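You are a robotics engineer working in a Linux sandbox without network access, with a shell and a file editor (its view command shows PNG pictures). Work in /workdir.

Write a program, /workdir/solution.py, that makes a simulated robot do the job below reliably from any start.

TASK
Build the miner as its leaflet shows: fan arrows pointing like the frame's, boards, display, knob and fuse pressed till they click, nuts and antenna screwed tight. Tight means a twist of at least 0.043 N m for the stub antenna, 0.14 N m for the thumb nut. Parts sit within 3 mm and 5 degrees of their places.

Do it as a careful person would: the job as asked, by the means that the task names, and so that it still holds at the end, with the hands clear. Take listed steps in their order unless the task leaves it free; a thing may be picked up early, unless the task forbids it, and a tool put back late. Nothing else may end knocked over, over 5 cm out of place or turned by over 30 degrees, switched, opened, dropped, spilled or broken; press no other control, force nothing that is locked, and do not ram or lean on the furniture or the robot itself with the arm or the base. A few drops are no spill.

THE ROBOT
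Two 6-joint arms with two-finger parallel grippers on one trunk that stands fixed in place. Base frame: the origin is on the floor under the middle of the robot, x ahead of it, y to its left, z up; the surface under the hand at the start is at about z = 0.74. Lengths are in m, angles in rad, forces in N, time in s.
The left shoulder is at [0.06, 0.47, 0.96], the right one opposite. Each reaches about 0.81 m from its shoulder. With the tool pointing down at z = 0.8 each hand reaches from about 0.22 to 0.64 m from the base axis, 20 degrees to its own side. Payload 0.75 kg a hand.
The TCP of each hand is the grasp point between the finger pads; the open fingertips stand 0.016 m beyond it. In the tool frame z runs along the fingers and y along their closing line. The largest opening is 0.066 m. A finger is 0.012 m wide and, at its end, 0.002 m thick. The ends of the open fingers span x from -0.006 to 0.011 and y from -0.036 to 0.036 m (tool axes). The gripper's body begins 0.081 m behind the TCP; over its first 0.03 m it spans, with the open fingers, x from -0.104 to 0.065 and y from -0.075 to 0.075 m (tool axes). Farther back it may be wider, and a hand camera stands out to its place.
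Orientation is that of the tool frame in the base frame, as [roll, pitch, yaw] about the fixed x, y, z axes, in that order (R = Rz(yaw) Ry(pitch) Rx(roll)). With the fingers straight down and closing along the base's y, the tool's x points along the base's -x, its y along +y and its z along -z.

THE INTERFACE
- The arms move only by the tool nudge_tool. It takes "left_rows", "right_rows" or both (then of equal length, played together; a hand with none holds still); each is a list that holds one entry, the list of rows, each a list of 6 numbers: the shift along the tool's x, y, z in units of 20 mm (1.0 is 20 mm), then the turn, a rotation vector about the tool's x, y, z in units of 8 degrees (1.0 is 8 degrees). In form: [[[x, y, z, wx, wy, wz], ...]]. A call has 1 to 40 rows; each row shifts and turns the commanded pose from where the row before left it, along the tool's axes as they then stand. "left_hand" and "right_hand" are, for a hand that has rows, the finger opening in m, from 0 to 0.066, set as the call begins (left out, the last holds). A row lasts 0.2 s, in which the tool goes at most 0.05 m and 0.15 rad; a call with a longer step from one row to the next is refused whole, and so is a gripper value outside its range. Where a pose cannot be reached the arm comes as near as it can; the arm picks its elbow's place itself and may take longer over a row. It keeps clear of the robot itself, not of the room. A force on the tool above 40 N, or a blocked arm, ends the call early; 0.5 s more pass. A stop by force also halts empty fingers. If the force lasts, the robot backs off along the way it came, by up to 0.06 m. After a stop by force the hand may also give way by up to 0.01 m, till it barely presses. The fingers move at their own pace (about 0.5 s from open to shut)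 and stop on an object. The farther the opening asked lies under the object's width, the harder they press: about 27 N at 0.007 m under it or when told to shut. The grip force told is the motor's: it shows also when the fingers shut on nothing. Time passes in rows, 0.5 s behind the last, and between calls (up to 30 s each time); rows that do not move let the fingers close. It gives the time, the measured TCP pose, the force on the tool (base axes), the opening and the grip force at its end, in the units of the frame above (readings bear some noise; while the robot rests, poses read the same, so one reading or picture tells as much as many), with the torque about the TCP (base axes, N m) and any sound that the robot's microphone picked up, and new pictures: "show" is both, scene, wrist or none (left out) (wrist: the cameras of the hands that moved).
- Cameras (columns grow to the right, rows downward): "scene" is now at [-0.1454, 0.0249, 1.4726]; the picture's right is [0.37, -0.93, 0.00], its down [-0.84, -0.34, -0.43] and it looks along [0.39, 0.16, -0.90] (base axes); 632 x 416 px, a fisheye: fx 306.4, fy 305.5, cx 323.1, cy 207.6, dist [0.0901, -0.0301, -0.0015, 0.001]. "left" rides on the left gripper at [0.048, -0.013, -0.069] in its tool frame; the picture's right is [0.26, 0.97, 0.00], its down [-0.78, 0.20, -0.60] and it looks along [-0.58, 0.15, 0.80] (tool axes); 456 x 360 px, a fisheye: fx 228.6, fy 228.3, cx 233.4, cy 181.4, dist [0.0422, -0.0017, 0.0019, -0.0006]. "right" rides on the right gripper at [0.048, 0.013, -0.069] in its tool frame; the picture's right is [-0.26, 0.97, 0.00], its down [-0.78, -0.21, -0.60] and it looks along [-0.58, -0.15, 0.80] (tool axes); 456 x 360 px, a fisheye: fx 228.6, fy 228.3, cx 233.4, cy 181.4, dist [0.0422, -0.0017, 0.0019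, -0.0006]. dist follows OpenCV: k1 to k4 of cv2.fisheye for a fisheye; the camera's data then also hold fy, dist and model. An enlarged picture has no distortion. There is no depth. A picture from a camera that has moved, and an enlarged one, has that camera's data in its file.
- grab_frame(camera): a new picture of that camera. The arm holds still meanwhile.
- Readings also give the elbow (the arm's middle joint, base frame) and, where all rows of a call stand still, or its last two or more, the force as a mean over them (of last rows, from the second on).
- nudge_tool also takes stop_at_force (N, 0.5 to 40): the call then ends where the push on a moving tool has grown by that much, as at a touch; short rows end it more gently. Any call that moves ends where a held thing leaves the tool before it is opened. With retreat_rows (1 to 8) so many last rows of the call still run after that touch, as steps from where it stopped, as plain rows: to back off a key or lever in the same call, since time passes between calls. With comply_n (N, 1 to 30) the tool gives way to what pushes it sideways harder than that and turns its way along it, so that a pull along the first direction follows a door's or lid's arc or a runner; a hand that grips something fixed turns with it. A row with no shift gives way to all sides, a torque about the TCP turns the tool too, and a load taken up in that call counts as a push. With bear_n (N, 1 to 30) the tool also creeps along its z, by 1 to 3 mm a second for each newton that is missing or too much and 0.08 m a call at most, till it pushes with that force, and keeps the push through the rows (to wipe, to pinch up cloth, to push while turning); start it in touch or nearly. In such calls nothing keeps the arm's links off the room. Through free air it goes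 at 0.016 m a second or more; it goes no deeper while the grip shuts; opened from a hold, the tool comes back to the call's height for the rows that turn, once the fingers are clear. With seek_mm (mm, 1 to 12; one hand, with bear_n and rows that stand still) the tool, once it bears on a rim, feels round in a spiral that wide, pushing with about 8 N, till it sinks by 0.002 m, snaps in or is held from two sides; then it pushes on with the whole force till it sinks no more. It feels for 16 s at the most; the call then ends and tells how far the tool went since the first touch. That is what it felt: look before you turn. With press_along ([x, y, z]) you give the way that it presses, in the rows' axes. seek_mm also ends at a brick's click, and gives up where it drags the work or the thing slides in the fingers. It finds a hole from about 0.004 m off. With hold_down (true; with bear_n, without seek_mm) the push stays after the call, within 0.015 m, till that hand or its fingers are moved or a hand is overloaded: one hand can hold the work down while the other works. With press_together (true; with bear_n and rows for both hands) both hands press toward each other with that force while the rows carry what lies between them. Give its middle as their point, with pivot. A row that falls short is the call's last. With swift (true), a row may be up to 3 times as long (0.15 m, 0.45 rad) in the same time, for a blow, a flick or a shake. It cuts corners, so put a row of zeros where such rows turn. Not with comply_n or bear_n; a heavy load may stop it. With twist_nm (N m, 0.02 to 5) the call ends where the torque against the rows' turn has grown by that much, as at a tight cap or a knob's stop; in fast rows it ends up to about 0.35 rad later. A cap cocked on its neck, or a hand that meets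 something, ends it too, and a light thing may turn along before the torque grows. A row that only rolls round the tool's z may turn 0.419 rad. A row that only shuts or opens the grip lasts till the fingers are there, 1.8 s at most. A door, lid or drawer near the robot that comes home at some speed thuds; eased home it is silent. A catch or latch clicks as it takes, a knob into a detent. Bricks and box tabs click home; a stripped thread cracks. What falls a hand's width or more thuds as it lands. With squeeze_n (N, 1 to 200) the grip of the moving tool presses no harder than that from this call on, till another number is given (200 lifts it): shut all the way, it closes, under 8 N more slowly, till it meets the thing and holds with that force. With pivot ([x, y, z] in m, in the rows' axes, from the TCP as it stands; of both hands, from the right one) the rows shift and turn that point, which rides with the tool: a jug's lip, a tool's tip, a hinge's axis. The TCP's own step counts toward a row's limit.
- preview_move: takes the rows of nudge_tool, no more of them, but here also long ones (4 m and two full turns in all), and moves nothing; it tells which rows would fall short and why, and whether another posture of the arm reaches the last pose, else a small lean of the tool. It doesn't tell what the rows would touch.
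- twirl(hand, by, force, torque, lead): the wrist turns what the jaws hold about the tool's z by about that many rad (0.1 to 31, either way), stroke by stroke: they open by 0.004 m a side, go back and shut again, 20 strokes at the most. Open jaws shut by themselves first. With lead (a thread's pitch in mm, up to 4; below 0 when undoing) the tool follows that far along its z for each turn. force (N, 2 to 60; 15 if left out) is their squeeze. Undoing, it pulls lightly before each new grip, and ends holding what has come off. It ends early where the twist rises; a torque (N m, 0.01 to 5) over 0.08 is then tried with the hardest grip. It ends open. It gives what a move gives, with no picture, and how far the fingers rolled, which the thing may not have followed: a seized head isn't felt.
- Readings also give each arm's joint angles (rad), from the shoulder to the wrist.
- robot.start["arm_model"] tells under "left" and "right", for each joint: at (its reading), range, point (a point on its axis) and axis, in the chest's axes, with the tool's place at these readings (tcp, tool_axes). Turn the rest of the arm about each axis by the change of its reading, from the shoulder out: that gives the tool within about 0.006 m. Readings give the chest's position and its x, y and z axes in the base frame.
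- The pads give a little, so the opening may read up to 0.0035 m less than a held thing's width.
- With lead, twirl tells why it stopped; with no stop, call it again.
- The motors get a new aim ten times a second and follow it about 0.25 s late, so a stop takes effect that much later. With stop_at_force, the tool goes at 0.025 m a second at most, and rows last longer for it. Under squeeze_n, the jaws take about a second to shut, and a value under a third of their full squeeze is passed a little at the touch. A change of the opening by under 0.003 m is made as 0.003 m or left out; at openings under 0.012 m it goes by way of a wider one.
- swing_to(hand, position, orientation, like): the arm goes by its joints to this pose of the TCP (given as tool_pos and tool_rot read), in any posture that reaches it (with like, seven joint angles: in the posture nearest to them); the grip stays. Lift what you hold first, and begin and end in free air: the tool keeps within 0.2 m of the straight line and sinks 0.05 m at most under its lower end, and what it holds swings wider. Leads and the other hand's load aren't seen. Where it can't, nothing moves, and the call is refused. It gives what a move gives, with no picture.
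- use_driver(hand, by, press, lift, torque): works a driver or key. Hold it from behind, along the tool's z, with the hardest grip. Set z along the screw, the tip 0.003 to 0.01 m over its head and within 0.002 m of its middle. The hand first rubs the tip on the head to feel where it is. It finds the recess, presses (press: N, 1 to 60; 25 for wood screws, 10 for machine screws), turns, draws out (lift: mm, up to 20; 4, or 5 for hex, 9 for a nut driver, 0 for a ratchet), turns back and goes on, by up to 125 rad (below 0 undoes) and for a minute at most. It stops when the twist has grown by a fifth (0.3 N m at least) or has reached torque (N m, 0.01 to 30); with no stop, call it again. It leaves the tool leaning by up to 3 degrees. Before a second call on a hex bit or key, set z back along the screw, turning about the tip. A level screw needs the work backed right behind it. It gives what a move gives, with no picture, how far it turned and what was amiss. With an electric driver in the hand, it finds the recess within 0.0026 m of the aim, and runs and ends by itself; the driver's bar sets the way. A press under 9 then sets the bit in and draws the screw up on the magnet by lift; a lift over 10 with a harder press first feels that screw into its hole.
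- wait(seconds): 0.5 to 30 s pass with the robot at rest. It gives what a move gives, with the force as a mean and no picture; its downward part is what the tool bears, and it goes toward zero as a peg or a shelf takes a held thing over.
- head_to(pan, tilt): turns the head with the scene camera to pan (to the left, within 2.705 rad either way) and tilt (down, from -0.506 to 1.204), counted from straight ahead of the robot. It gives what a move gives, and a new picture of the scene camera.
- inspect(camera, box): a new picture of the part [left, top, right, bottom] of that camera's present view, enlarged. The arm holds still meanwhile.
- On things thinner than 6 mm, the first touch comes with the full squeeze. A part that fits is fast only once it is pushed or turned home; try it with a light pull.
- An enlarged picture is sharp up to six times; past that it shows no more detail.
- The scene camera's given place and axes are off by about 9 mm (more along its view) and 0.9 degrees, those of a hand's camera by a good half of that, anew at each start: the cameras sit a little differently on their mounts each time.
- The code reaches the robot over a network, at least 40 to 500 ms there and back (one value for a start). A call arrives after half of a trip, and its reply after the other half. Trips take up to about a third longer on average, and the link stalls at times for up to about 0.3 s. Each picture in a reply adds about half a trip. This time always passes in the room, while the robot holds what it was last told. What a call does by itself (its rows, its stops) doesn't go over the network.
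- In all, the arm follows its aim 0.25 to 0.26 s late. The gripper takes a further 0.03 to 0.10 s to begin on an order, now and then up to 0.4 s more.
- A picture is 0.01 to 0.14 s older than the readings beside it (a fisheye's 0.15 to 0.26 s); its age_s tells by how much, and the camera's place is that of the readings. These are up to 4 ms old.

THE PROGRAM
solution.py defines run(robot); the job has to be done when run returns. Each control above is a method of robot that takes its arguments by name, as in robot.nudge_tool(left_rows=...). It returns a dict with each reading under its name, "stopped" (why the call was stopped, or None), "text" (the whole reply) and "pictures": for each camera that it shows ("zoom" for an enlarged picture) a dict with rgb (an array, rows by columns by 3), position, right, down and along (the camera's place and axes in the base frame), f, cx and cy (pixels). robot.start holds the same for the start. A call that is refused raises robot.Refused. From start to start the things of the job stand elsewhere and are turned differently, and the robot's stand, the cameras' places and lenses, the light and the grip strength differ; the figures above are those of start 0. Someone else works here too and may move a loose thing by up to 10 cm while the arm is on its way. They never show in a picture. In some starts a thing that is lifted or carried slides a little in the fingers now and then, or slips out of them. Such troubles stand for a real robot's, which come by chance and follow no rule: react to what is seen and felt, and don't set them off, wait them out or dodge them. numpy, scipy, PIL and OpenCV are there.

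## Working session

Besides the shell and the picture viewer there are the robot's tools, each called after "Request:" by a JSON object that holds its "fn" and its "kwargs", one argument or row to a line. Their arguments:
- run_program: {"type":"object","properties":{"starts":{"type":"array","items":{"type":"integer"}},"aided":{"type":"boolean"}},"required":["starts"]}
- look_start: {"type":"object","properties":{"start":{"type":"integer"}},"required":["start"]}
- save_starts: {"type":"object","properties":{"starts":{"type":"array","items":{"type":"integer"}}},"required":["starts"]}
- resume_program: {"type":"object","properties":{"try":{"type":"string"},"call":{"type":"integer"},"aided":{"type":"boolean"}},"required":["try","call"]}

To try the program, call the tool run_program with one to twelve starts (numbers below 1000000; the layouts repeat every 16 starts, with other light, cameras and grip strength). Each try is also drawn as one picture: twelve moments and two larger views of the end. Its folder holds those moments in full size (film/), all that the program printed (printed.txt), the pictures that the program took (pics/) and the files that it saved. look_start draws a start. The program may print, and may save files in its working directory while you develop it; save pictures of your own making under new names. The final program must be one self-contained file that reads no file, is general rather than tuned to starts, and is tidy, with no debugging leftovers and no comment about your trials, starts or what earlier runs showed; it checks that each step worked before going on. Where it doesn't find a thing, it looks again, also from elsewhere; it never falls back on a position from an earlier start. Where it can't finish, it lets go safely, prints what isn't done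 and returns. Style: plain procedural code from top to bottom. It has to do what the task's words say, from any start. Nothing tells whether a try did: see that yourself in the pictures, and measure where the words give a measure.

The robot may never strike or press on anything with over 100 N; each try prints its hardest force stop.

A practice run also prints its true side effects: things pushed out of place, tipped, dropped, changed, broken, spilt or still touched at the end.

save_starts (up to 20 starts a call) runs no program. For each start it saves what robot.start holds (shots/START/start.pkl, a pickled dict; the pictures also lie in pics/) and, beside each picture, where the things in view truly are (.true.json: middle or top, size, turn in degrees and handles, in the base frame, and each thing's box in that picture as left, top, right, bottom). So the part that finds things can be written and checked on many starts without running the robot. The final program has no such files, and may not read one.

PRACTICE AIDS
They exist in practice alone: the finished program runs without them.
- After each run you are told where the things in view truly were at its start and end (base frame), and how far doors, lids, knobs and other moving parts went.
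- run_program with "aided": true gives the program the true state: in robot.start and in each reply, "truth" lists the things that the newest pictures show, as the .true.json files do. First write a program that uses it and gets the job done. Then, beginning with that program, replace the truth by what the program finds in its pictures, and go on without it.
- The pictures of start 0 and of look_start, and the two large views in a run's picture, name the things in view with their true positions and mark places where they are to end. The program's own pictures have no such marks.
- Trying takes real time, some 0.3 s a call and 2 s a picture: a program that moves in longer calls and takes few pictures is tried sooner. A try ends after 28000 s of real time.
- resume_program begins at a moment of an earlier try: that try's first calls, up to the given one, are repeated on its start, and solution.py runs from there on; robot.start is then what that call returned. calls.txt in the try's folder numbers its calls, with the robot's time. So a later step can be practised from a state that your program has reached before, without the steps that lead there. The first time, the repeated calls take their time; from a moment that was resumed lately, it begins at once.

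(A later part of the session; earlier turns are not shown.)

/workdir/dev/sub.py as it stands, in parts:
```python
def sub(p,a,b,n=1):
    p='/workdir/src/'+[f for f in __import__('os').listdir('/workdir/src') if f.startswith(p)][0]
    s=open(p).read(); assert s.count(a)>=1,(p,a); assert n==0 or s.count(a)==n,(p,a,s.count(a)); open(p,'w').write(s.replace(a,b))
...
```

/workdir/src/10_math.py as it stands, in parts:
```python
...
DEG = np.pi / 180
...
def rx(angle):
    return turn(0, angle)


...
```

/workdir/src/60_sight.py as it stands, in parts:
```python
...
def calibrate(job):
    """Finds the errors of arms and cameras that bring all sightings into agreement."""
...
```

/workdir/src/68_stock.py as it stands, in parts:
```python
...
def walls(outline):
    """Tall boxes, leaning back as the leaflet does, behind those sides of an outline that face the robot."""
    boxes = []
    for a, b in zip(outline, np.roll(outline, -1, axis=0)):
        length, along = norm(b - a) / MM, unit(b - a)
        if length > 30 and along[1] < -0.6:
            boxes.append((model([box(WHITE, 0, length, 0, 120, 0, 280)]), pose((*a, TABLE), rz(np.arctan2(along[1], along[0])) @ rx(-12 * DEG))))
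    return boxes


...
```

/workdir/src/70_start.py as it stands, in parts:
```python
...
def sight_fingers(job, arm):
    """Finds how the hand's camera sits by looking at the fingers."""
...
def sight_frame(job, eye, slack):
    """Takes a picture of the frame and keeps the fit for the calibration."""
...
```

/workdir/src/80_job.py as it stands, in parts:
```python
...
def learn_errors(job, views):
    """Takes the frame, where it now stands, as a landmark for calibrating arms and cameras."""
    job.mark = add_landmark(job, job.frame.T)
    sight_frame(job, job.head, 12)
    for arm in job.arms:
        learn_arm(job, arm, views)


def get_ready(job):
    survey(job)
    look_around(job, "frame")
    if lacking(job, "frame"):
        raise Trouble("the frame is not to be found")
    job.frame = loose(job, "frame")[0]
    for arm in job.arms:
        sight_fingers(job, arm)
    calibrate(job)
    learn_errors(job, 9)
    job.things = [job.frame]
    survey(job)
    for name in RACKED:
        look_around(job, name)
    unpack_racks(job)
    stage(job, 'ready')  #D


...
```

```bash
cd /workdir; cat src/55_motion.py src/65_plan.py src/60_sight.py
```

```text
# ---------------------------------------------------------------- talking to the robot

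def read_pose(reply, name):
    return pose(reply[name + "_tool_pos"], Rotation.from_euler("xyz", reply[name + "_tool_rot"]).as_matrix())


def take_readings(job, reply):
    for arm in job.arms:
        told = np.delete(reply[arm.name + "_joint angles"], 2)
        solved = joints_for(arm.side, read_pose(reply, arm.name))
        arm.q = solved if np.abs(solved - told).max() < 1.0 * DEG else told
        arm.opening = reply[arm.name + "_opening"] / MM
        arm.squeeze = reply[arm.name + "_finger_force"]
        arm.force = np.array(reply[arm.name + "_contact_force"])
        arm.twist = reply[arm.name + "_torque"][2]


def call(job, control, **arguments):
    reply = getattr(job.robot, control)(**arguments)
    called(job, control, arguments, reply)  #D
    if control != "inspect":
        take_readings(job, reply)
    return reply


def tool(arm):
    return true_tool(arm, arm.q)


def other(job, arm):
    return job.arms[arm is job.arms[0]]


# ---------------------------------------------------------------- moving an arm

def on_grid(T):
    """A pose as the robot stores it, so that the commanded pose can be followed without drift."""
    angles = np.round(Rotation.from_matrix(T[:3, :3]).as_euler("xyz"), 3)
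    return np.round(T[:3, 3], 4), angles


def aim_pose(arm, aim):
    p, angles = on_grid(tool_at(arm.side, aim))
    return pose(p, Rotation.from_euler("xyz", angles).as_matrix())


def rows_to(A, B):
    step = gap(A, B)
    n = int(max(norm(step[:3]) / 0.048, norm(step[3:]) / 0.145)) + 1
    rows = []
    for k in range(n):
        R = moved(A, step * k / n)[:3, :3]
        rows.append(np.r_[R.T @ step[:3] / 0.02, R.T @ step[3:] / (8 * DEG)] / n)
    return rows


def play(job, arm, aims, rest=1, opening=None, **options):
    """Commands the joint angles `aims`, a row each, and then stands still for `rest` rows."""
    rows = []
    for aim in aims:
        rows += rows_to(aim_pose(arm, arm.aim), aim_pose(arm, aim))
        arm.aim = aim
    rows += [np.zeros(6)] * rest
    if opening is not None:
        options[arm.name + "_hand"] = float(np.clip(opening, 0, 66)) * MM
    while rows:
        reply = call(job, "nudge_tool", **{arm.name + "_rows": [np.array(rows[:40]).tolist()]}, **options)
        rows = rows[40:]
        if reply["stopped"]:
            lose_aim(arm)
            break
    return reply


def lose_aim(arm):
    """After the robot has moved the command by itself, it is known only from the readings."""
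    arm.goal, arm.lead, arm.sure = arm.q.copy(), np.zeros(6), False
    arm.aim = arm.goal - sag(arm.side, arm.goal)


def lead_to(arm, q):
    """The command for the next posture, which lies ahead of it by the joints' sag and friction."""
    arm.lead = np.clip(arm.lead + 3 * (q - arm.goal), -PLAY, PLAY)
    arm.goal = q
    return q - sag(arm.side, q) + arm.lead


def check_grip(arm, reply):
    if arm.held and (arm.opening < arm.width - 6 or "left the" in (reply["stopped"] or "")):
        raise Slip("the %s has slipped from the %s hand" % (arm.held.kind.name, arm.name))


def glide(job, arm, q):
    """Goes straight to a posture by the joints, which is exact and also makes the commanded pose known."""
    aim = lead_to(arm, q)
    p, angles = on_grid(tool_at(arm.side, aim))
    try:
        reply = call(job, "swing_to", hand=arm.name, position=p.tolist(), orientation=angles.tolist(),
                     like=np.insert(aim, 2, 0).tolist())
        arm.aim, arm.sure = aim, True
        if reply["stopped"]:
            lose_aim(arm)
    except job.robot.Refused as e:
        log('  REFUSED', e)  #D
        reply = play(job, arm, [aim])
    check_grip(arm, reply)


def follow(job, arm, path, calm=False, **options):
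    """Takes the joints through a path of postures.

    With `calm` the command falls back at the end, so that the arm does not creep on while pictures are taken."""
    aims = [lead_to(arm, q) for q in path]
    if calm:
        aims += [aims[-1]] * 3 + [aims[-1] - 0.8 * arm.lead]
        arm.lead = 0.2 * arm.lead
    check_grip(arm, play(job, arm, aims, **options))


def eased(n):
    t = np.arange(1, n + 1) / n
    return t - 0.8 * np.sin(2 * np.pi * t) / (2 * np.pi)


def straight(arm, start, T, pace):
    """The postures of a straight line between two tool poses, about `pace` millimetres apart."""
    step = gap(start, T)
    n = int(max(norm(step[:3]) / (pace * MM), norm(step[3:]) / min(0.08, pace * DEG))) + 1
    return posture(arm, np.array([moved(start, t * step) for t in eased(n)]))


def line(job, arm, *stations, pace=8, **options):
    """Goes in straight lines through some tool poses."""
    path = np.vstack([straight(arm, A, B, pace) for A, B in zip((true_tool(arm, arm.goal), *stations), stations)])
    if leeway(arm, path).min() < -0.1:
        raise Trouble("a straight move leaves the arm's reach")
    follow(job, arm, path, **options)


def set_fingers(job, arm, opening, rows=4, **options):
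    return play(job, arm, [], rest=rows, opening=opening, **options)


def nudge(job, arm, shift):
    glide(job, arm, posture(arm, shifted(true_tool(arm, arm.goal), shift * MM)))


def lack(arm, T, points):
    """How far some points of the tool are beside, and how far over, where they would be at the pose T, in millimetres."""
    error = (apply(tool(arm), points) - apply(T, points)) / MM
    return norm(error[:, :2]).max(), error[:, 2].mean()


def arrive(job, arm, T, points, within):
    """Comes down to the tool pose T, again and again, till the readings put `points` where they belong.

    Each stroke turns every joint through its friction in the same way, so what it lacks repeats and can be learnt."""
    down = posture(arm, T) - posture(arm, raised(T, 9))
    way = np.where((down < -0.1 * DEG) & (np.arange(6) != 1), -1, 1)
    stroke = way * np.maximum(way * down, LEAST_STROKE)
    for k in range(10):
        q = posture(arm, moved(T, arm.bias))
        glide(job, arm, q - stroke)
        glide(job, arm, q)
        aside, over = lack(arm, T, points)
        log('    arrive', k, round(over, 1), round(aside, 1))  #D
        if aside < within * (1 + 0.1 * k) and abs(over) < 1.2:
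            return
        arm.bias = np.clip(arm.bias + max(1 / (k + 1), 0.3) * gap(tool(arm), T), -MOST_BIAS, MOST_BIAS)


def bear(job, arm, q, force, **options):
    """Commands the posture q and as much beyond it as the joints give way when the tool pushes with `force`."""
    reached = tool_at(arm.side, q + np.vstack([np.zeros(6), 1e-5 * np.eye(6)]))
    tips = carried(reached, FINGERTIPS[None, :3, 3])[:, 0]
    torque = (tips[1:] - tips[0]) @ force / 1e-5
    aim = q - sag(arm.side, q) + torque / STIFFNESS + np.clip(torque / STIFFNESS, -PLAY, PLAY)
    return play(job, arm, arm.aim + eased(3)[:, None] * (aim - arm.aim), **options)

# ---------------------------------------------------------------- keeping clear

STAND = model([box(DARK, -300, 185, -700, 700, 700, 835)])
LINK = model([box(DARK, -30, 330, -32, 32, -32, 32)])
FAR = 50 * MM


@lru_cache(None)
def hand_dots(side, opening):
    """Points on a hand, and the extra room that each of them needs."""
    solids = hand_model(side, opening).solids
    tips, rest = dotted(model(solids[:12]), 5), dotted(model(solids[12:]), 18)
    return np.vstack([tips, rest]), np.r_[np.clip(-0.08 * tips[:, 2], 0, 4 * MM), np.full(len(rest), 7 * MM)]


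def distances(points, obstacles):
    """How far each point is from the nearest obstacle, up to FAR."""
    flat = points.reshape(-1, 3)
    nearest = np.full(len(flat), FAR)
    for m, T in obstacles:
        corners = apply(T, m.outline)
        i = np.flatnonzero(((flat > corners.min(0) - FAR) & (flat < corners.max(0) + FAR)).all(1))
        local = apply(inv(T), flat[i])
        for centre, half in zip(m.centres, m.halves) if len(i) else ():
            d = np.abs(local - centre) - half
            nearest[i] = np.minimum(nearest[i], norm(np.maximum(d, 0)) + np.minimum(d.max(1), 0))
    return nearest.reshape(points.shape[:-1])


def arm_bodies(arm, q):
    elbow, wrist, _ = linkage(arm.side, q)
    d, T = wrist - elbow, true_tool(arm, q)
    bodies = [(hand_model(arm.side, round(arm.opening)), T),
              (LINK, pose(elbow, rz(np.arctan2(d[1], d[0])) @ ry(-np.arcsin(d[2] / FOREARM))))]
    return bodies + ([(arm.held.model, T @ arm.grip)] if arm.held else [])


def known_things(job, skip=()):
    return [(t.model, t.T) for t in job.things if t.state != "held" and not any(t is s for s in skip)]


def obstacles(job, skip=()):
    return [(STAND, pose())] + job.scenery + known_things(job, skip)


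def hand_room(arm, T, opening, things):
    """The room that is left round the hand at each of the tool poses T."""
    dots, extra = hand_dots(arm.side, round(opening))
    points = carried(T, dots)
    return (np.minimum(distances(points, things), points[..., 2] - TABLE) - extra).min(-1)


def room_between(arm, q, opening, bodies):
    """The room, scaled to compare with other rooms, that an arm in each of the postures q leaves to the other arm's bodies."""
    elbow, wrist, _ = linkage(arm.side, q)
    dots, extra = hand_dots(arm.side, round(opening))
    hand = (distances(carried(true_tool(arm, q), dots[::3]), bodies) - extra[::3]).min(-1)
    return np.minimum(3 * (hand - 25 * MM), 10 * (distances(np.linspace(elbow, wrist, 7, axis=-2), bodies).min(-1) - 37 * MM))


def arm_room(job, arm, q, opening=None, busy=()):
    """The room round the hand, its load and the forearm in each of the postures q; the other arm may also go to `busy`."""
    T, things, second = true_tool(arm, q), obstacles(job), other(job, arm)
    neighbour = [body for p in (second.q, *busy) for body in arm_bodies(second, p)]
    elbow, wrist, _ = linkage(arm.side, q)
    opening = arm.opening if opening is None else opening
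    room = [hand_room(arm, T, opening, things), room_between(arm, q, opening, neighbour),
            10 * (distances(np.linspace(elbow, wrist, 7, axis=-2), things).min(-1) - 37 * MM)]
    if arm.held:
        points = carried(T @ arm.grip, arm.held.kind.dots)
        room.append(np.minimum(distances(points, things + neighbour), points[..., 2] - TABLE).min(-1))
    return np.min(room, axis=0)


def route(arm, goal, rise, lift, pace):
    """Postures from the arm's present one to `goal`, in an arc that raises the tool by `rise` and the shoulder by `lift`."""
    t = np.linspace(0, 1, 200)[:, None]
    across = np.clip((t - 0.15) / 0.7, 0, 1) if rise or lift else t
    path = arm.goal + (3 - 2 * across) * across ** 2 * (goal - arm.goal)
    arc = np.sin(np.minimum(4 * np.minimum(t, 1 - t), 1) * np.pi / 2)
    higher = path + wrap(posture(arm, shifted(true_tool(arm, path), rise * MM * arc * UP)) - path)
    path = np.clip(higher, np.minimum(path, LOWEST_JOINTS + 0.06), np.maximum(path, HIGHEST_JOINTS - 0.06))
    path[:, 1:2] -= lift * arc
    T = tool_at(arm.side, path)
    steps = gap(T[:-1], T[1:])
    rows = np.r_[0, np.cumsum(np.maximum(norm(steps[:, :3]) / 0.025, norm(steps[:, 3:]) / 0.08) / pace + 1e-9)]
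    marks = eased(int(rows[-1]) + 2) * rows[-1]
    return np.array([np.interp(marks, rows, joint) for joint in path.T]).T


def make_way(job, arm, postures):
    """Parks the other arm if it stands near any of these postures."""
    second = other(job, arm)
    if room_between(arm, np.array(postures), 66, arm_bodies(second, second.q)).min() < 20 * MM:
        travel(job, second, PARKED)


def travel(job, arm, goal, pace=1.4, **options):
    """Goes to a posture through free air."""
    if not arm.sure:
        glide(job, arm, arm.goal)
    if np.abs(goal - arm.goal).max() < 1e-3 and not options:
        return None
    opening = max(arm.opening, options.get("opening", 0))
    wanted = min(20 * MM, arm_room(job, arm, np.array([arm.goal, goal]), opening).min() - 2 * MM)
    tried = []
    for rise, lift in ((0, 0), (35, 0), (0, 0.12), (70, 0), (40, 0.15), (110, 0), (0, 0.3), (80, 0.2), (40, 0.4), (120, 0.35)):
        path = route(arm, goal, rise, lift, pace)
        tried.append((arm_room(job, arm, np.r_[path, (path[1:] + path[:-1]) / 2], opening).min(), path))
        if tried[-1][0] >= wanted:
            return follow(job, arm, path, **options)
    neighbour = other(job, arm)
    if np.abs(neighbour.goal - PARKED).max() < 0.05 or job.yielding:
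        room, path = max(tried, key=lambda t: t[0])
        if room < min(wanted - 2 * MM, 8 * MM):
            raise Trouble("there is no free way for the %s arm" % arm.name)
        return follow(job, arm, path, **options)
    job.yielding = True
    try:
        travel(job, neighbour, PARKED)
    finally:
        job.yielding = False
    return travel(job, arm, goal, pace, **options)


PARKED = np.array([-0.4, -0.41, 1.86, 0.0, 1.7, -0.4])


# ---------------------------------------------------------------- places to look from

def viewpoints(job, arm, target, ranges):
    """Free postures in which the hand's camera sees `target` past the fingers, and the camera's places."""
    yaw, lean, aside, away = (a.ravel() for a in np.meshgrid(
        np.arange(0, 360, 20) * DEG, np.arange(-45, 31, 15) * DEG, np.array([-20, 0, 20]) * DEG, ranges))
    R = pointing_down(yaw, lean) @ rx(aside)
    camera = moved(arm.eye.mount, arm.eye.error)[:3, 3]
    T = pose(target - (R @ (camera + away[:, None] * unit(np.array([-0.3, 0.08 * arm.side, 0.95])))[..., None])[..., 0], R)
    q = posture(arm, T)
    good = (leeway(arm, q) > 0.03) & (T[:, 0, 3] > 0.22) & (T[:, 2, 3] > TABLE + 0.04)
    return q[good], carried(T[good], camera[None])[:, 0]


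def watch(job, arm, points, busy, slope=30, ranges=(0.17, 0.22, 0.28, 0.36)):
    """Brings a hand's camera to where it looks down on some points, while the other arm works in the postures `busy`."""
    target, second = points.mean(0), other(job, arm)
    postures, places = viewpoints(job, arm, target, ranges)
    d, behind = unit(places - target), unit((eye_pose(job.head)[:3, 3] - target) * (1, 1, 0))
    cost = (((np.arcsin(d[:, 2]) - slope * DEG) / (15 * DEG)) ** 2 + 1.5 * (d @ behind) ** 2 + 10 * norm(places - target)
            + 0.3 * norm(postures - arm.goal))
    order = np.argsort(cost)[:250]
    sight = unit(places[order, None] - points)[:, :, None] * np.geomspace(8 * MM, 0.16, 12)[:, None] + points[:, None]
    blocked = (distances(sight, obstacles(job) + arm_bodies(second, busy[0])) < 0).any(-1).mean(-1)
    order = order[np.argsort(cost[order] + 4 * blocked)]
    for k in range(0, len(order), 25):
        free = order[k:k + 25][arm_room(job, arm, postures[order[k:k + 25]], busy=busy) > 22 * MM]
        if len(free):
            log('  watch', d[free[0]], norm(places[free[0]] - target), cost[free[0]])  #D
            return travel(job, arm, postures[free[0]], calm=True)
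    return travel(job, arm, PARKED)


def park(job):
    for arm in sorted(job.arms, key=lambda a: -tool(a)[2, 3]):
        travel(job, arm, PARKED, **({} if arm.held else {"opening": 66}))


# ---------------------------------------------------------------- taking pictures

def make_eye(name, picture, arm=None, reply=None):
    """A camera. `mount` is where it is said to sit, on its hand or in the room, and `error` what that is off by."""
    mount = camera_pose(picture) if arm is None else inv(read_pose(reply, name)) @ camera_pose(picture)
    lens = {key: picture[key] for key in ("f", "fy", "cx", "cy", "dist")}
    return Record(name=name, arm=arm, mount=mount, error=np.zeros(6), size=np.array(picture["rgb"].shape[1::-1]), **lens)


def eye_pose(eye, q=None, mount=None):
    T = moved(eye.mount if mount is None else mount, eye.error)
    return T if eye.arm is None else true_tool(eye.arm, eye.arm.q if q is None else q) @ T


def wide_pixels(eye, T, points):
    c = apply(inv(T), points)
    off = norm(c[..., :2]) + 1e-9
    angle = np.arctan2(off, c[..., 2])
    bent = angle * (1 + sum(k * angle ** (2 * n + 2) for n, k in enumerate(eye.dist)))
    return (eye.cx, eye.cy) + c[..., :2] * (bent / off)[..., None] * (eye.f, eye.fy)


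def shoot(job, eye, points, margin=10):
    """An enlarged picture of these points with `margin` millimetres round them, or None if they are out of view."""
    T = eye_pose(eye)
    uv = wide_pixels(eye, T, np.atleast_2d(points))
    half = np.ptp(uv, axis=0).max() / 2 + margin * MM * eye.f / norm(points - T[:3, 3]).mean()
    half = np.clip(half, eye.size[0] / 12, 0.4 * eye.size[1])
    centre = (uv.min(0) + uv.max(0)) / 2
    if (centre < 0).any() or (centre > eye.size).any():
        return None
    centre = np.clip(centre, half, eye.size - half)
    area = np.round(np.r_[centre - half, centre + half]).astype(int).tolist()
    picture = call(job, "inspect", camera=eye.name, box=area)["pictures"]["zoom"]
    q = None if eye.arm is None else eye.arm.q.copy()
    mount = eye.mount if eye.arm is None else inv(tool_at(eye.arm.side, q)) @ camera_pose(picture)
    shot = make_shot(picture, eye_pose(eye, q, mount))
    shot.eye, shot.q, shot.mount = eye, q, mount
    return shot


def panorama(job):
    """The head's view of the whole table, put together from enlarged pictures."""
    cell = np.array([(x, y, 0) for x in (-0.15, 0.15) for y in (-0.17, 0.17)])
    tiles = [shoot(job, job.head, cell + (x, y, TABLE), 20) for y in (0.5, 0.17, -0.17, -0.5) for x in (0.68, 0.37)]
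    f = np.median([tile.f for tile in tiles])
    low = np.min([-tile.centre * f / tile.f for tile in tiles], axis=0)
    size = (np.max([(tile.size - 1 - tile.centre) * f / tile.f for tile in tiles], axis=0) - low).astype(int)
    rgb = np.zeros((size[1], size[0], 3), np.uint8)
    for tile in tiles:
        warp = np.c_[np.eye(2) * f / tile.f, -tile.centre * f / tile.f - low]
        cv2.warpAffine(tile.rgb, warp, size.tolist(), rgb, cv2.INTER_LINEAR, cv2.BORDER_TRANSPARENT)
    return make_shot(dict(rgb=rgb, f=f, cx=-low[0], cy=-low[1]), tiles[0].T)


def hands(job):
    """Both hands as (model, pose) pairs."""
    return [(hand_model(arm.side, round(arm.opening)), tool(arm)) for arm in job.arms]


# ---------------------------------------------------------------- calibration

ARM_DOUBT = np.r_[[6 * MM] * 3, [0.5 * DEG] * 3, [2.2 * DEG] * 6]
EYE_DOUBT = np.r_[[7 * MM] * 3, [0.7 * DEG] * 3]


def record_sighting(job, shot, found, mark):
    """Keeps a fit of landmark number `mark`, or of the hand's own fingers if that is None."""
    jitter = lever(found.T[:3, 3] - shot.T[:3, 3])
    cov = (np.linalg.inv(found.info + np.linalg.inv(spread(30, 20))) + spread(0.12, 0.12)
           + jitter @ spread(0.1, 0.02) @ jitter.T)
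    job.sightings.append(Record(eye=shot.eye, q=shot.q, mount=shot.mount, seen=inv(shot.T) @ found.T, mark=mark,
                                weight=np.linalg.cholesky(np.linalg.inv(cov)).T))


def set_calibration(job, x):
    job.calibration = x
    for k, arm in enumerate(job.arms):
        pivot = pose(shoulder(arm.side))
        arm.base, arm.offsets = moved(pivot, x[12 * k:12 * k + 6]) @ inv(pivot), x[12 * k + 6:12 * k + 12]
    for k, eye in enumerate(job.eyes):
        eye.error = x[24 + 6 * k:30 + 6 * k]


def landmark(job, mark):
    x, y, yaw = job.calibration[42 + 3 * mark:45 + 3 * mark]
    return pose((x, y, TABLE), rz(yaw))


def add_landmark(job, T):
    job.calibration = np.r_[job.calibration, T[:2, 3], heading(T)]
    return (len(job.calibration) - 45) // 3


def misfits(job, x):
    set_calibration(job, x)
    seen = np.array([eye_pose(s.eye, s.q, s.mount) @ s.seen for s in job.sightings])
    known = np.array([true_tool(s.eye.arm, s.q) if s.mark is None else landmark(job, s.mark) for s in job.sightings])
    return (np.array([s.weight for s in job.sightings]) @ gap(known, seen)[..., None])[..., 0]


def calibrate(job):
    """Finds the errors of arms and cameras that bring all sightings into agreement."""
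    x = job.calibration
    firm = np.r_[1 / ARM_DOUBT, 1 / ARM_DOUBT, np.tile(1 / EYE_DOUBT, 3), np.full(len(x) - 42, 0.01)] ** 2
    for softness in (1e6, 400, 30, 12):
        r = misfits(job, x)
        J = np.array([(misfits(job, x + 1e-6 * d) - r).ravel() / 1e-6 for d in np.eye(len(x))])
        w = np.repeat(1 / (1 + (r ** 2).sum(1) / softness), 6)
        x = x - np.linalg.solve((J * w) @ J.T + np.diag(firm), (J * w) @ r.ravel() + firm * x)
    return norm(misfits(job, x))
```

```bash
cd /workdir; cat dev/hooks.py dev/t_cal.py; cat dev/lg.sh dev/sub.py build.py
```

```text
# ======== development aids (not part of the final program)
import pickle, time, os, sys
np.set_printoptions(precision=2, suppress=True, linewidth=220)
LOG = open('log.txt', 'w', buffering=1); T_REAL = time.time(); NPIC = [0]
def log(*a): print(f'[{time.time()-T_REAL:4.0f}]', *a, file=LOG)
def mmdeg(s): return np.r_[s[:3] / MM, s[3:] / DEG].round(2)
def called(job, control, arguments, reply):
    job.calls = getattr(job, 'calls', 0) + 1; job.reply = reply
    extra = [l for l in reply['text'].split('\n') if l and not l.startswith(("stops so far", "clock", 'left_', 'right_', 'chest', 'head', 'left joints', 'right joints'))]
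    if (reply['stopped'] or extra) and control not in ('inspect', 'head_to'): log('  call', job.calls, control, reply['stopped'], ' | '.join(e for e in extra if e[-25:] not in (reply['stopped'] or ''))[:300])
def checkpoint(job, name):
    d = {k: v for k, v in vars(job).items() if k not in ('robot', 'reply')}
    pickle.dump(d, open(f'cp_{name}.pkl', 'wb')); log('checkpoint', name, 'call', job.calls)
def restore(robot, path):
    job = Record(**pickle.load(open(path, 'rb'))); job.robot = robot; take_readings(job, robot.start); return job
def gam(im, g=0.65): return (255 * (im / 255.) ** g).astype(np.uint8)
def overlay(shot, items, k=2, others=()):
    im = cv2.resize(gam(shot.rgb), None, fx=k, fy=k, interpolation=cv2.INTER_CUBIC)
    for n, (m, T) in enumerate(items):
        e = edge_samples(m, T, shot, [x for j, x in enumerate(items) if j != n] + list(others), 700)
        for u, v in (e.uv + 0.5) * k - 0.5: cv2.circle(im, (int(round(u * 16)), int(round(v * 16))), 9, [(255, 0, 255), (0, 255, 255), (255, 0, 0), (0, 80, 255)][n % 4], -1, cv2.LINE_AA, 4)
    return im
def show(name, shot, items=(), others=()):
    if shot is None: return
    NPIC[0] += 1; cv2.imwrite(f'o{NPIC[0]:03d}_{name}.jpg', overlay(shot, items, 1.5, others)[..., ::-1])
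def keep(name, shot, **kw):
    if shot is None: return
    NPIC[0] += 1
    pickle.dump(dict(picture=dict(rgb=shot.rgb, f=shot.f, cx=shot.centre[0], cy=shot.centre[1]), T=shot.T, eye=shot.eye.name, **kw), open(f's{NPIC[0]:03d}_{name}.pkl', 'wb'))
TRACE=[]
def trace(job, arm, *a):
    TRACE.append((arm.name, arm.q.copy(), arm.aim.copy(), *a))
def dump_trace(): pickle.dump(TRACE, open('trace.pkl','wb'))
def true_things(job, layout=0):
    tr=pickle.load(open('/workdir/dev/truth.pkl','rb'))[layout]
    out=[(t['name'],pose((*t['centre'][:2],t['foot_top_z'][0]),rz(t['yaw']*DEG))) for t in tr]
    A=landmark(job,0)@inv(out[0][1])
    return [(n,A@T) for n,T in out]
def log_locate(job, shots, items, terms, around):
    for j, it in enumerate(items):
        log('    locate', j, mmdeg(it.step), ' '.join(f'{s.eye.name[0]}:{t.found.score:.2f}/{t.found.count}/w{t.weight:.1f}' for s, t in zip(shots, terms[j::len(items)])))
    ims=[]
    for k, s in enumerate(shots):
        ims.append(overlay(s, [(t.item.model, t.found.T) for t in terms[k*len(items):(k+1)*len(items)]], 632 / s.size[0], list(around) + hands(job)))
    NPIC[0] += 1; cv2.imwrite(f'o{NPIC[0]:03d}_c{job.calls}.jpg', np.hstack(ims)[..., ::-1])
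    pickle.dump(dict(shots=[dict(picture=dict(rgb=s.rgb, f=s.f, cx=s.centre[0], cy=s.centre[1]), T=s.T, eye=s.eye.name) for s in shots],
        items=[(NAME_OF.get(len(i.model.corners)), i.T, i.step) for i in items], around=[(NAME_OF.get(len(m.corners)), T) for m, T in around], hands=[(a.side, a.opening, tool(a)) for a in job.arms]), open(f's{NPIC[0]:03d}.pkl', 'wb'))
NAME_OF={len(k.model.corners):k.name for k in KINDS.values()}
def stage(job, name, work=None):
    job.work = work; checkpoint(job, f'{job.calls:04d}_{name}')
def restore(robot, path):
    job = Record(**pickle.load(open(glob.glob('/workdir/runs/'+path)[0], 'rb'))); job.robot = robot; take_readings(job, robot.start)
    for t in job.things:
        if t.kind: t.kind = KINDS[t.name]; t.model = t.kind.model
    return job
import glob
def guarded(f):
    def run(robot):
        try: f(robot)
        except Exception:
            import traceback; t = traceback.format_exc().split('\n'); log('ERROR', ' < '.join(l.strip().split(', ',1)[1] for l in t[::-1] if l.startswith('  File')), '::', t[-2]); print(t[-2])
    return run
def log_survey(job, shot):
    log('  survey lacking', [n for n in LOOKS if lacking(job, n)], 'scenery', len(job.scenery), 'strange', len(job.strange), 'blind', len(job.blind))
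    NPIC[0] += 1; im = overlay(shot, known_things(job), 1)
    for m, T in job.scenery:
        for a, b in zip(pixels(shot, apply(T, m.starts)), pixels(shot, apply(T, m.ends))): cv2.line(im, tuple(map(int, a)), tuple(map(int, b)), (255, 255, 0), 2)
    for p in pixels(shot, job.blind): cv2.circle(im, tuple(map(int, p)), 3, (255, 255, 255), -1)
    cv2.imwrite(f'o{NPIC[0]:03d}_survey.jpg', (im[130:880, 200:2200] if shot.size[0] > 1000 else im)[..., ::-1])
    cv2.imwrite(f'p{NPIC[0]:03d}.jpg', shot.rgb[..., ::-1], [cv2.IMWRITE_JPEG_QUALITY, 97]); pickle.dump(dict(f=shot.f, cx=shot.centre[0], cy=shot.centre[1], T=shot.T), open(f'p{NPIC[0]:03d}.pkl', 'wb'))
def true_things(job):
    out=[]
    for t in pickle.load(open('/workdir/dev/truth.pkl','rb'))[LAYOUT]:
        out.append((t['name'],pose((*t['centre'][:2],t['foot_top_z'][0]),rz(t['yaw']*DEG))))
    return out
def run(robot):
    job=new_job(robot)
    job.frame=new_thing('frame',FRAME,true_things(job)[0][1]); job.things.append(job.frame)
    job.scenery=[(model([box(WHITE,630,800,-150,330,740,1050)]),pose()),(model([box(WHITE,170,520,180,360,740,825)]),pose())]
    job.mark=add_landmark(job,job.frame.T)
    sight_frame(job,job.head,25)
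    for arm in job.arms: sight_fingers(job,arm)
    calibrate(job); job.frame.T=landmark(job,job.mark)
    for arm in job.arms: learn_arm(job,arm,9)
    log(calibrate(job))
    x=job.calibration
    for k in range(2): log(mmdeg(x[12*k:12*k+6]),x[12*k+6:12*k+12]/DEG,mmdeg(x[24+6*k:30+6*k]))
    log(mmdeg(x[36:42]),x[42:44]/MM,x[44]/DEG)
    checkpoint(job,'cal')
#!/bin/bash
# lg.sh RUN [egrep -v pattern] [width]: compact log
f=$(ls -d /workdir/runs/$1* | tail -1)/log.txt
grep -Ev "${2:-checkpoint|lower|watch|locate}" $f | sed -E 's/np.float64\(([-0-9]*\.[0-9]{0,2})[0-9e-]*\)/\1/g; s/([0-9]\.[0-9]{2})[0-9]+/\1/g; s/ +/ /g; s/\[ /[/g' | awk '/ (arrive|descend) /{n=split($0,a," "); printf "%s%s", (p?" ":"   a "), a[n]; p=1; next} / turned [0-9]/{split($0,a," "); printf "%s%s:%s", (p?" ":"   t "), a[3], a[4]; p=1; next} {if(p)print ""; p=0; print}' | cut -c1-${3:-170}
def sub(p,a,b,n=1):
    p='/workdir/src/'+[f for f in __import__('os').listdir('/workdir/src') if f.startswith(p)][0]
    s=open(p).read(); assert s.count(a)>=1,(p,a); assert n==0 or s.count(a)==n,(p,a,s.count(a)); open(p,'w').write(s.replace(a,b))
def cut(p,a,b,new):
    p='/workdir/src/'+[f for f in __import__('os').listdir('/workdir/src') if f.startswith(p)][0]
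    s=open(p).read(); i=s.index(a); j=s.index(b,i+1) if b else len(s); open(p,'w').write(s[:i]+new+s[j:])
"""build.py [dev tail ...]: concatenates src into solution.py; without a tail, the lines marked #D are left out."""
import glob,sys,re
src=''.join(open(f).read() for f in sorted(glob.glob('/workdir/src/*.py')))
if len(sys.argv)>1:
    src+=open('/workdir/dev/hooks.py').read()+''.join('\n'+(open(f).read() if f.endswith('.py') else f) for f in sys.argv[1:] if f!='-')
else:
    src=''.join(l for l in src.splitlines(True) if not l.rstrip().endswith('#D')).rstrip()+'\n'
compile(src,'solution.py','exec')
open('/workdir/solution.py','w').write(src)
```

```bash
cd /workdir; cat src/30_models.py | sed -n 1,140p | grep -v '^$' | cut -c1-200; grep -n "RACKED" -A6 src/66_find.py | head -60
```

```text
# ---------------------------------------------------------------- the things' shapes and colours
MAT, WHITE, CREAM, SILVER, STEEL = (105, 125, 100), (235, 228, 215), (235, 220, 185), (215, 205, 195), (170, 162, 152)
GREY, BLACK, FINGER, DARK = (85, 80, 78), (48, 45, 46), (22, 20, 18), (14, 12, 12)
GOLD, YELLOW, ORANGE, COPPER, RED = (215, 160, 50), (225, 175, 15), (195, 95, 35), (205, 105, 45), (160, 40, 35)
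GREEN, TEAL, GLASS, BLUE, NAVY = (45, 115, 60), (45, 150, 130), (110, 175, 155), (25, 65, 150), (28, 38, 58)
SEA, BRASS, PLATE = (10, 45, 85), (175, 145, 65), (140, 128, 122)
BOTH = (1, -1)
def finger_solids(opening):
    solids = []
    for s in BOTH:
        def ring(z, x0, x1, wide=None):
            inner = opening / 2 - 0.16 + (16 - z) * 0.106
            outer = opening / 2 + (wide or 0.94 + (16 - z) * 0.437)
            return [(x0, s * inner, z), (x1, s * inner, z), (x1, s * outer, z), (x0, s * outer, z)]
        solids += [solid(FINGER, [ring(14.8, -1.1, 9.0), ring(-4.15, -8.2, 12.9)]),
                   solid(FINGER, [ring(-4.15, -8.2, 2.6), ring(-36, -20.2, -12.4), ring(-58, -28.4, -20.6, 26.7)]),
                   solid(FINGER, [ring(-4.15, 2.6, 12.9), ring(-37.9, 9.4, 19.9)]),
                   solid(FINGER, [ring(-37.9, 9.4, 19.9), ring(-48.6, 16.2, 28.2, 26.7), ring(-64, 22.2, 28.2, 26.7)]),
                   box(FINGER, -18.7, 20.4, s * (opening / 2 + 7.9), s * (opening / 2 + 26.7), -79.7, -58.4),
                   box(FINGER, -18.7, 26.2, s * (opening / 2 + 7.9), s * (opening / 2 + 26.7), -65.2, -58.4)]
    return solids
@lru_cache(None)
def hand_model(side, opening):
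    return model(finger_solids(opening) + [
        box(FINGER, -22, 22, -75, 75, -112, -81), box(FINGER, -32, 32, -32, 32, -225, -112),
        box(FINGER, -108, -22, -28, 28, -165, -100), box(FINGER, 50, 66, -side * 26, side * 2, -112, -72)])
def frame_model():
    solids = [box(SILVER, -85, 85, -45, 45, 3.2, 6.2), prism(GREEN, rounded(46, 34, 2), 6.2, 7.55)]
    for y in (-22, 0, 22):
        solids += socket(CREAM, -14, y, 7.55, 15, (22.1, 3.8), (19.45, 1.1), 0.75)
        solids.append(box(BLACK, 14, 30, y - 4, y + 4, 7.55, 15))
    for a in BOTH:
        solids.append(box(BLACK, a * 53.1, a * 85, -30.5, 30.5, 6.2, 14))
        solids += arrow(YELLOW, a * 69, 0, 14, 16.3, 1.65, 8.25, 4.2)
        for y in (-22, 0, 22):
            solids.append(box(BLACK, a * 52.1, a * 56, y - 4, y + 4, 6.2, 53.9, 1.1))
            solids += [box(BLACK, a * 47.6, a * 53.1, y + b * 1.15, y + b * 4.35, 6.2, 53.9, 1.1) for b in BOTH]
        for b in BOTH:
            for x0, x1, y0, y1 in ((82.25, 85, 27.1, 45), (78.1, 83.3, 33, 45), (77, 79.15, 27.1, 45), (60.4, 78.1, 30.5, 45),
                                   (55, 61.5, 30.5, 37.6), (53.1, 56.1, 27.1, 37.6), (53.1, 61.5, 41.4, 45)):
                solids.append(box(BLACK, a * x0, a * x1, b * y0, b * y1, 6.2, 84, 0.85))
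            solids += arrow(YELLOW, a * 69, 57.9, b * 45, 22.4, 2.3, 11.3, 5.8, "xzy")
        solids.append(lathe(SILVER, a * 70, a * 38, [(84, 2.5), (90.8, 2.5), (92.45, 1.55)]))
    return model(solids)
FRAME = frame_model()
def fan_model():
    solids = [prism(WHITE, [(u, v + 30) for u, v in rounded(30, 30, 3)], -10, 10, "yzx")] + arrow(GREY, 0, 0, 60, 16, 1.6, 8, 4)
    for s in BOTH:
        solids.append(lathe(GREY, 0, 30, [(s * 10 - 0.03, 28), (s * 10 + 0.03, 28)], "yzx", 36))
        solids += [spot(GREY, a * 25, 30 + b * 25, s * 10, 1.8, "yzx") for a in BOTH for b in BOTH]
    return model(solids)
FAN = fan_model()
GUARD = model([box(SILVER, -32.5, 32.5, -1.25, 1.25, 0, 69)])
PANEL = model([box(GLASS, -60, 60, -1.5, 1.5, 0, 76.9, clear=True), box(TEAL, -52, 52, -1.6, 1.6, 70, 77)])
def board_model():
    solids = [box(NAVY, -51.5, 51.5, -0.85, 0.85, 7, 63.4), box(NAVY, -33, 5, -0.85, 0.85, 0, 7),
              box(SILVER, -44.25, 44.25, -10.9, -0.85, 10, 47.6)]
    for a in BOTH:
        solids += [box(GOLD, a * 25, a * 35, -3.5, 3.5, 56.6, 64.3), lathe(GOLD, a * 30, 0, [(64.3, 1.9), (70.1, 1.9), (72, 0.75)])]
        solids += [box(DARK, a * x - 4, a * x + 4, 0.85, 1.8, z - 4, z + 4) for x in (11, 33) for z in (17.1, 37.4)]
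    return model(solids)
BOARD = board_model()
BAR = model([prism(COPPER, rounded(30, 6, 1.5), 0, 8)] + [spot(DARK, x, 0, 8, 2.4) for x in (-22, 0, 22)])
BOARD_HOLES = ((-28, 16), (6, 16), (-28, -16), (28, -16))
def fuse_socket(colour, x, y, z0, z1):
    return socket(colour, x, y, z0, z1, (11.6, 4.6), (8.1, 1.1), 0.6)
def display_socket(colour, post_colour, x, y, z0, z1, posts):
    return (socket(colour, x, y, z0, z1, (8.2, 3), (6.5, 1.25), 0.85)
            + [lathe(post_colour, x + u, y + v, [(z0, 2), (z1, 2)]) for u, v in posts])
def deck_model():
    solids = [prism(SILVER, rounded(85, 45, 3), 0, 2), box(BLACK, -33.8, 33.8, 26.2, 33.8, 20, 27.9, 0.75),
              lathe(GOLD, -64, 24, [(2, 4.9), (5, 4.9)]), lathe(GOLD, -64, 24, [(5, 2.9), (9.3, 2.9), (10.3, 1.9)])]
    for a in BOTH:
        solids += [spot(DARK, a * 70, a * 38, 2, 2.8), box(BLACK, a * 25, a * 32, 26.2, 33.8, 2, 20)]
    for x, y in BOARD_HOLES:
        solids += [lathe(GOLD, x - 6, y - 16, [(2, 3), (8, 3)]), lathe(GOLD, x - 6, y - 16, [(8, 1.4), (11.3, 1.4), (12.5, 0.4)])]
    return model(solids + fuse_socket(BLACK, 59, -22, 2, 12))
DECK = deck_model()
NUT = model([lathe(GOLD, 0, 0, [(0, 5), (4, 5)]), lathe(GOLD, 0, 0, [(4, 9.9), (13, 9.9)], n=24), spot(DARK, 0, 0, 13, 2.75)])
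CONTROL = model([prism(RED, rounded(32, 20, 2), 0, 1.6), box(STEEL, 14, 26, -4, 8, 1.6, 7),
                 lathe(STEEL, 20, 2, [(7, 2.9), (15.7, 2.9), (17.1, 1.85)])]
                + [spot(GREY, x, y, 1.6, 1.7) for x, y in BOARD_HOLES]
                + display_socket(BLACK, WHITE, -10, 6, 1.6, 8.6, ((-14, -13), (14, -13))))
DISPLAY = model([box(GOLD, -6.1, 6.1, 5.4, 6.6, 0, 6), box(SEA, -18, 18, -10, 10, 6, 7.2),
                 box(BLUE, -17, 17, -9, 9, 7.2, 12), box(DARK, -15, 15, -7.7, 3.1, 11.97, 12.03)])
KNOB = model([lathe(BLACK, 0, 0, [(0, 7.9), (13.3, 7.9)], n=24), lathe(SILVER, 0, 0, [(13.3, 6.5), (13.6, 6.5)], n=24)])
ANTENNA = model([lathe(BRASS, 0, 0, [(0, 6.4), (8, 6.4)], n=16),
                 lathe(BLACK, 0, 0, [(8, 6.3), (26, 6.3), (53.7, 4.3), (56, 2.9)], n=16)])
FUSE = model([box(YELLOW, -9.55, 9.55, -2.5, 2.5, 6.4, 18.7)] + [box(SILVER, a * 2.15, a * 7.5, -0.4, 0.4, 0, 6.4) for a in BOTH])
def rack_model(length, width, height, slots):
    """A plate with two slotted posts for each (place, half length, half thickness) of `slots`."""
    solids = [box(PLATE, -length, length, -width, width, 0, 4)]
    for y, reach, half in slots:
        for a in BOTH:
            solids.append(box(ORANGE, a * reach, a * (reach + 3.1), y - half - 3, y + half + 3, 4, height))
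            solids += [box(ORANGE, a * (reach - 4.2), a * reach, y + b * half, y + b * (half + 3), 4, height) for b in BOTH]
    return model(solids)
PANEL_RACK = rack_model(68, 58, 24, [(-42, 33.4, 1.6), (-14, 33.4, 1.6), (14, 60.9, 1.8), (42, 60.9, 1.8)])
BOARD_RACK = rack_model(59.4, 52, 28, [(y, 52.3, 1.2) for y in (-36, 0, 36)])
HOLDER = model([box(ORANGE, -30, 30, -50, 50, 0, 3)] + fuse_socket(ORANGE, 0, 30, 3, 12)
               + display_socket(ORANGE, ORANGE, 0, -34, 3, 11.3, ((-12, 13), (12, 13))))
def cradle_model(length, width):
    walls = [box(ORANGE, a * (length - 6), a * length, -width, width, 0, 12) for a in BOTH]
    return model(walls + [box(ORANGE, 6 - length, length - 6, -width, width, 0, 2)])
DECK_CRADLE, CONTROL_CRADLE = cradle_model(60, 28), cradle_model(22, 11)
167:RACKED = {"board rack": (BOARD_RACK, [("hash board", at(0, y + 0.7, 5, rx(2.8 * DEG))) for y in (-36, 0, 36)]),
168-          "panel rack": (PANEL_RACK, [("fan guard", at(0, y, 5)) for y in (-42, -14)] + [("side panel", at(0, y, 5)) for y in (14, 42)])}
169-
170-
171-def filled(name):
172:    rack, parts = RACKED[name]
173-    return model(rack.solids + [s for part, T in parts for s in placed(KINDS[part].model, T)])
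174-
175-
176-def looks_of(name, m, names, patch, least, anchor, reach, sweep=360, rests=None, tipping=0, count=1, enough=0.55):
177-    """How to find a thing: patches of the shades `names`, `patch` millimetres wide, lie within `reach` of its point `anchor`."""
178-    rests = rests or (KINDS[name].rests if name in KINDS else (pose(),))
```

```bash
cd /workdir; cat > /tmp/e.py <<'EOF'
exec(open('/workdir/dev/sub.py').read())
sub('80',"""    sight_frame(job, job.head, 12)
    for arm""","""    sight_frame(job, job.head, 12)
    calibrate(job)
    for arm""")
sub('80',"""        sight_fingers(job, arm)
    calibrate(job)
""","""        sight_fingers(job, arm)
""")
sub('68',"rx(-12 * DEG)","rx(-18 * DEG)")
EOF
python3 /tmp/e.py; python3 build.py "run = guarded(run)"; ls /tmp/off | head -40; python3 - <<'EOF'
import cv2
im=cv2.imread('/tmp/off/o019_survey.jpg'); print(im.shape); cv2.imwrite('/workdir/dev/m.jpg',im[200:,300:1100])
EOF
```

```text
job16.pkl
job17.pkl
job18.pkl
job19.pkl
job20.pkl
job21.pkl
job22.pkl
job23.pkl
job24.pkl
job25.pkl
job26.pkl
job27.pkl
job28.pkl
job29.pkl
job30.pkl
job31.pkl
log.txt
o016_survey.jpg
o017_survey.jpg
o018_survey.jpg
o019_survey.jpg
o020_survey.jpg
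o021_survey.jpg
o022_survey.jpg
o023_survey.jpg
o024_survey.jpg
o025_survey.jpg
o026_survey.jpg
o027_survey.jpg
o028_survey.jpg
o029_survey.jpg
o030_survey.jpg
o031_survey.jpg
p016.jpg
p016.pkl
p017.jpg
p017.pkl
p018.jpg
p018.pkl
p019.jpg
(750, 2000, 3)
```

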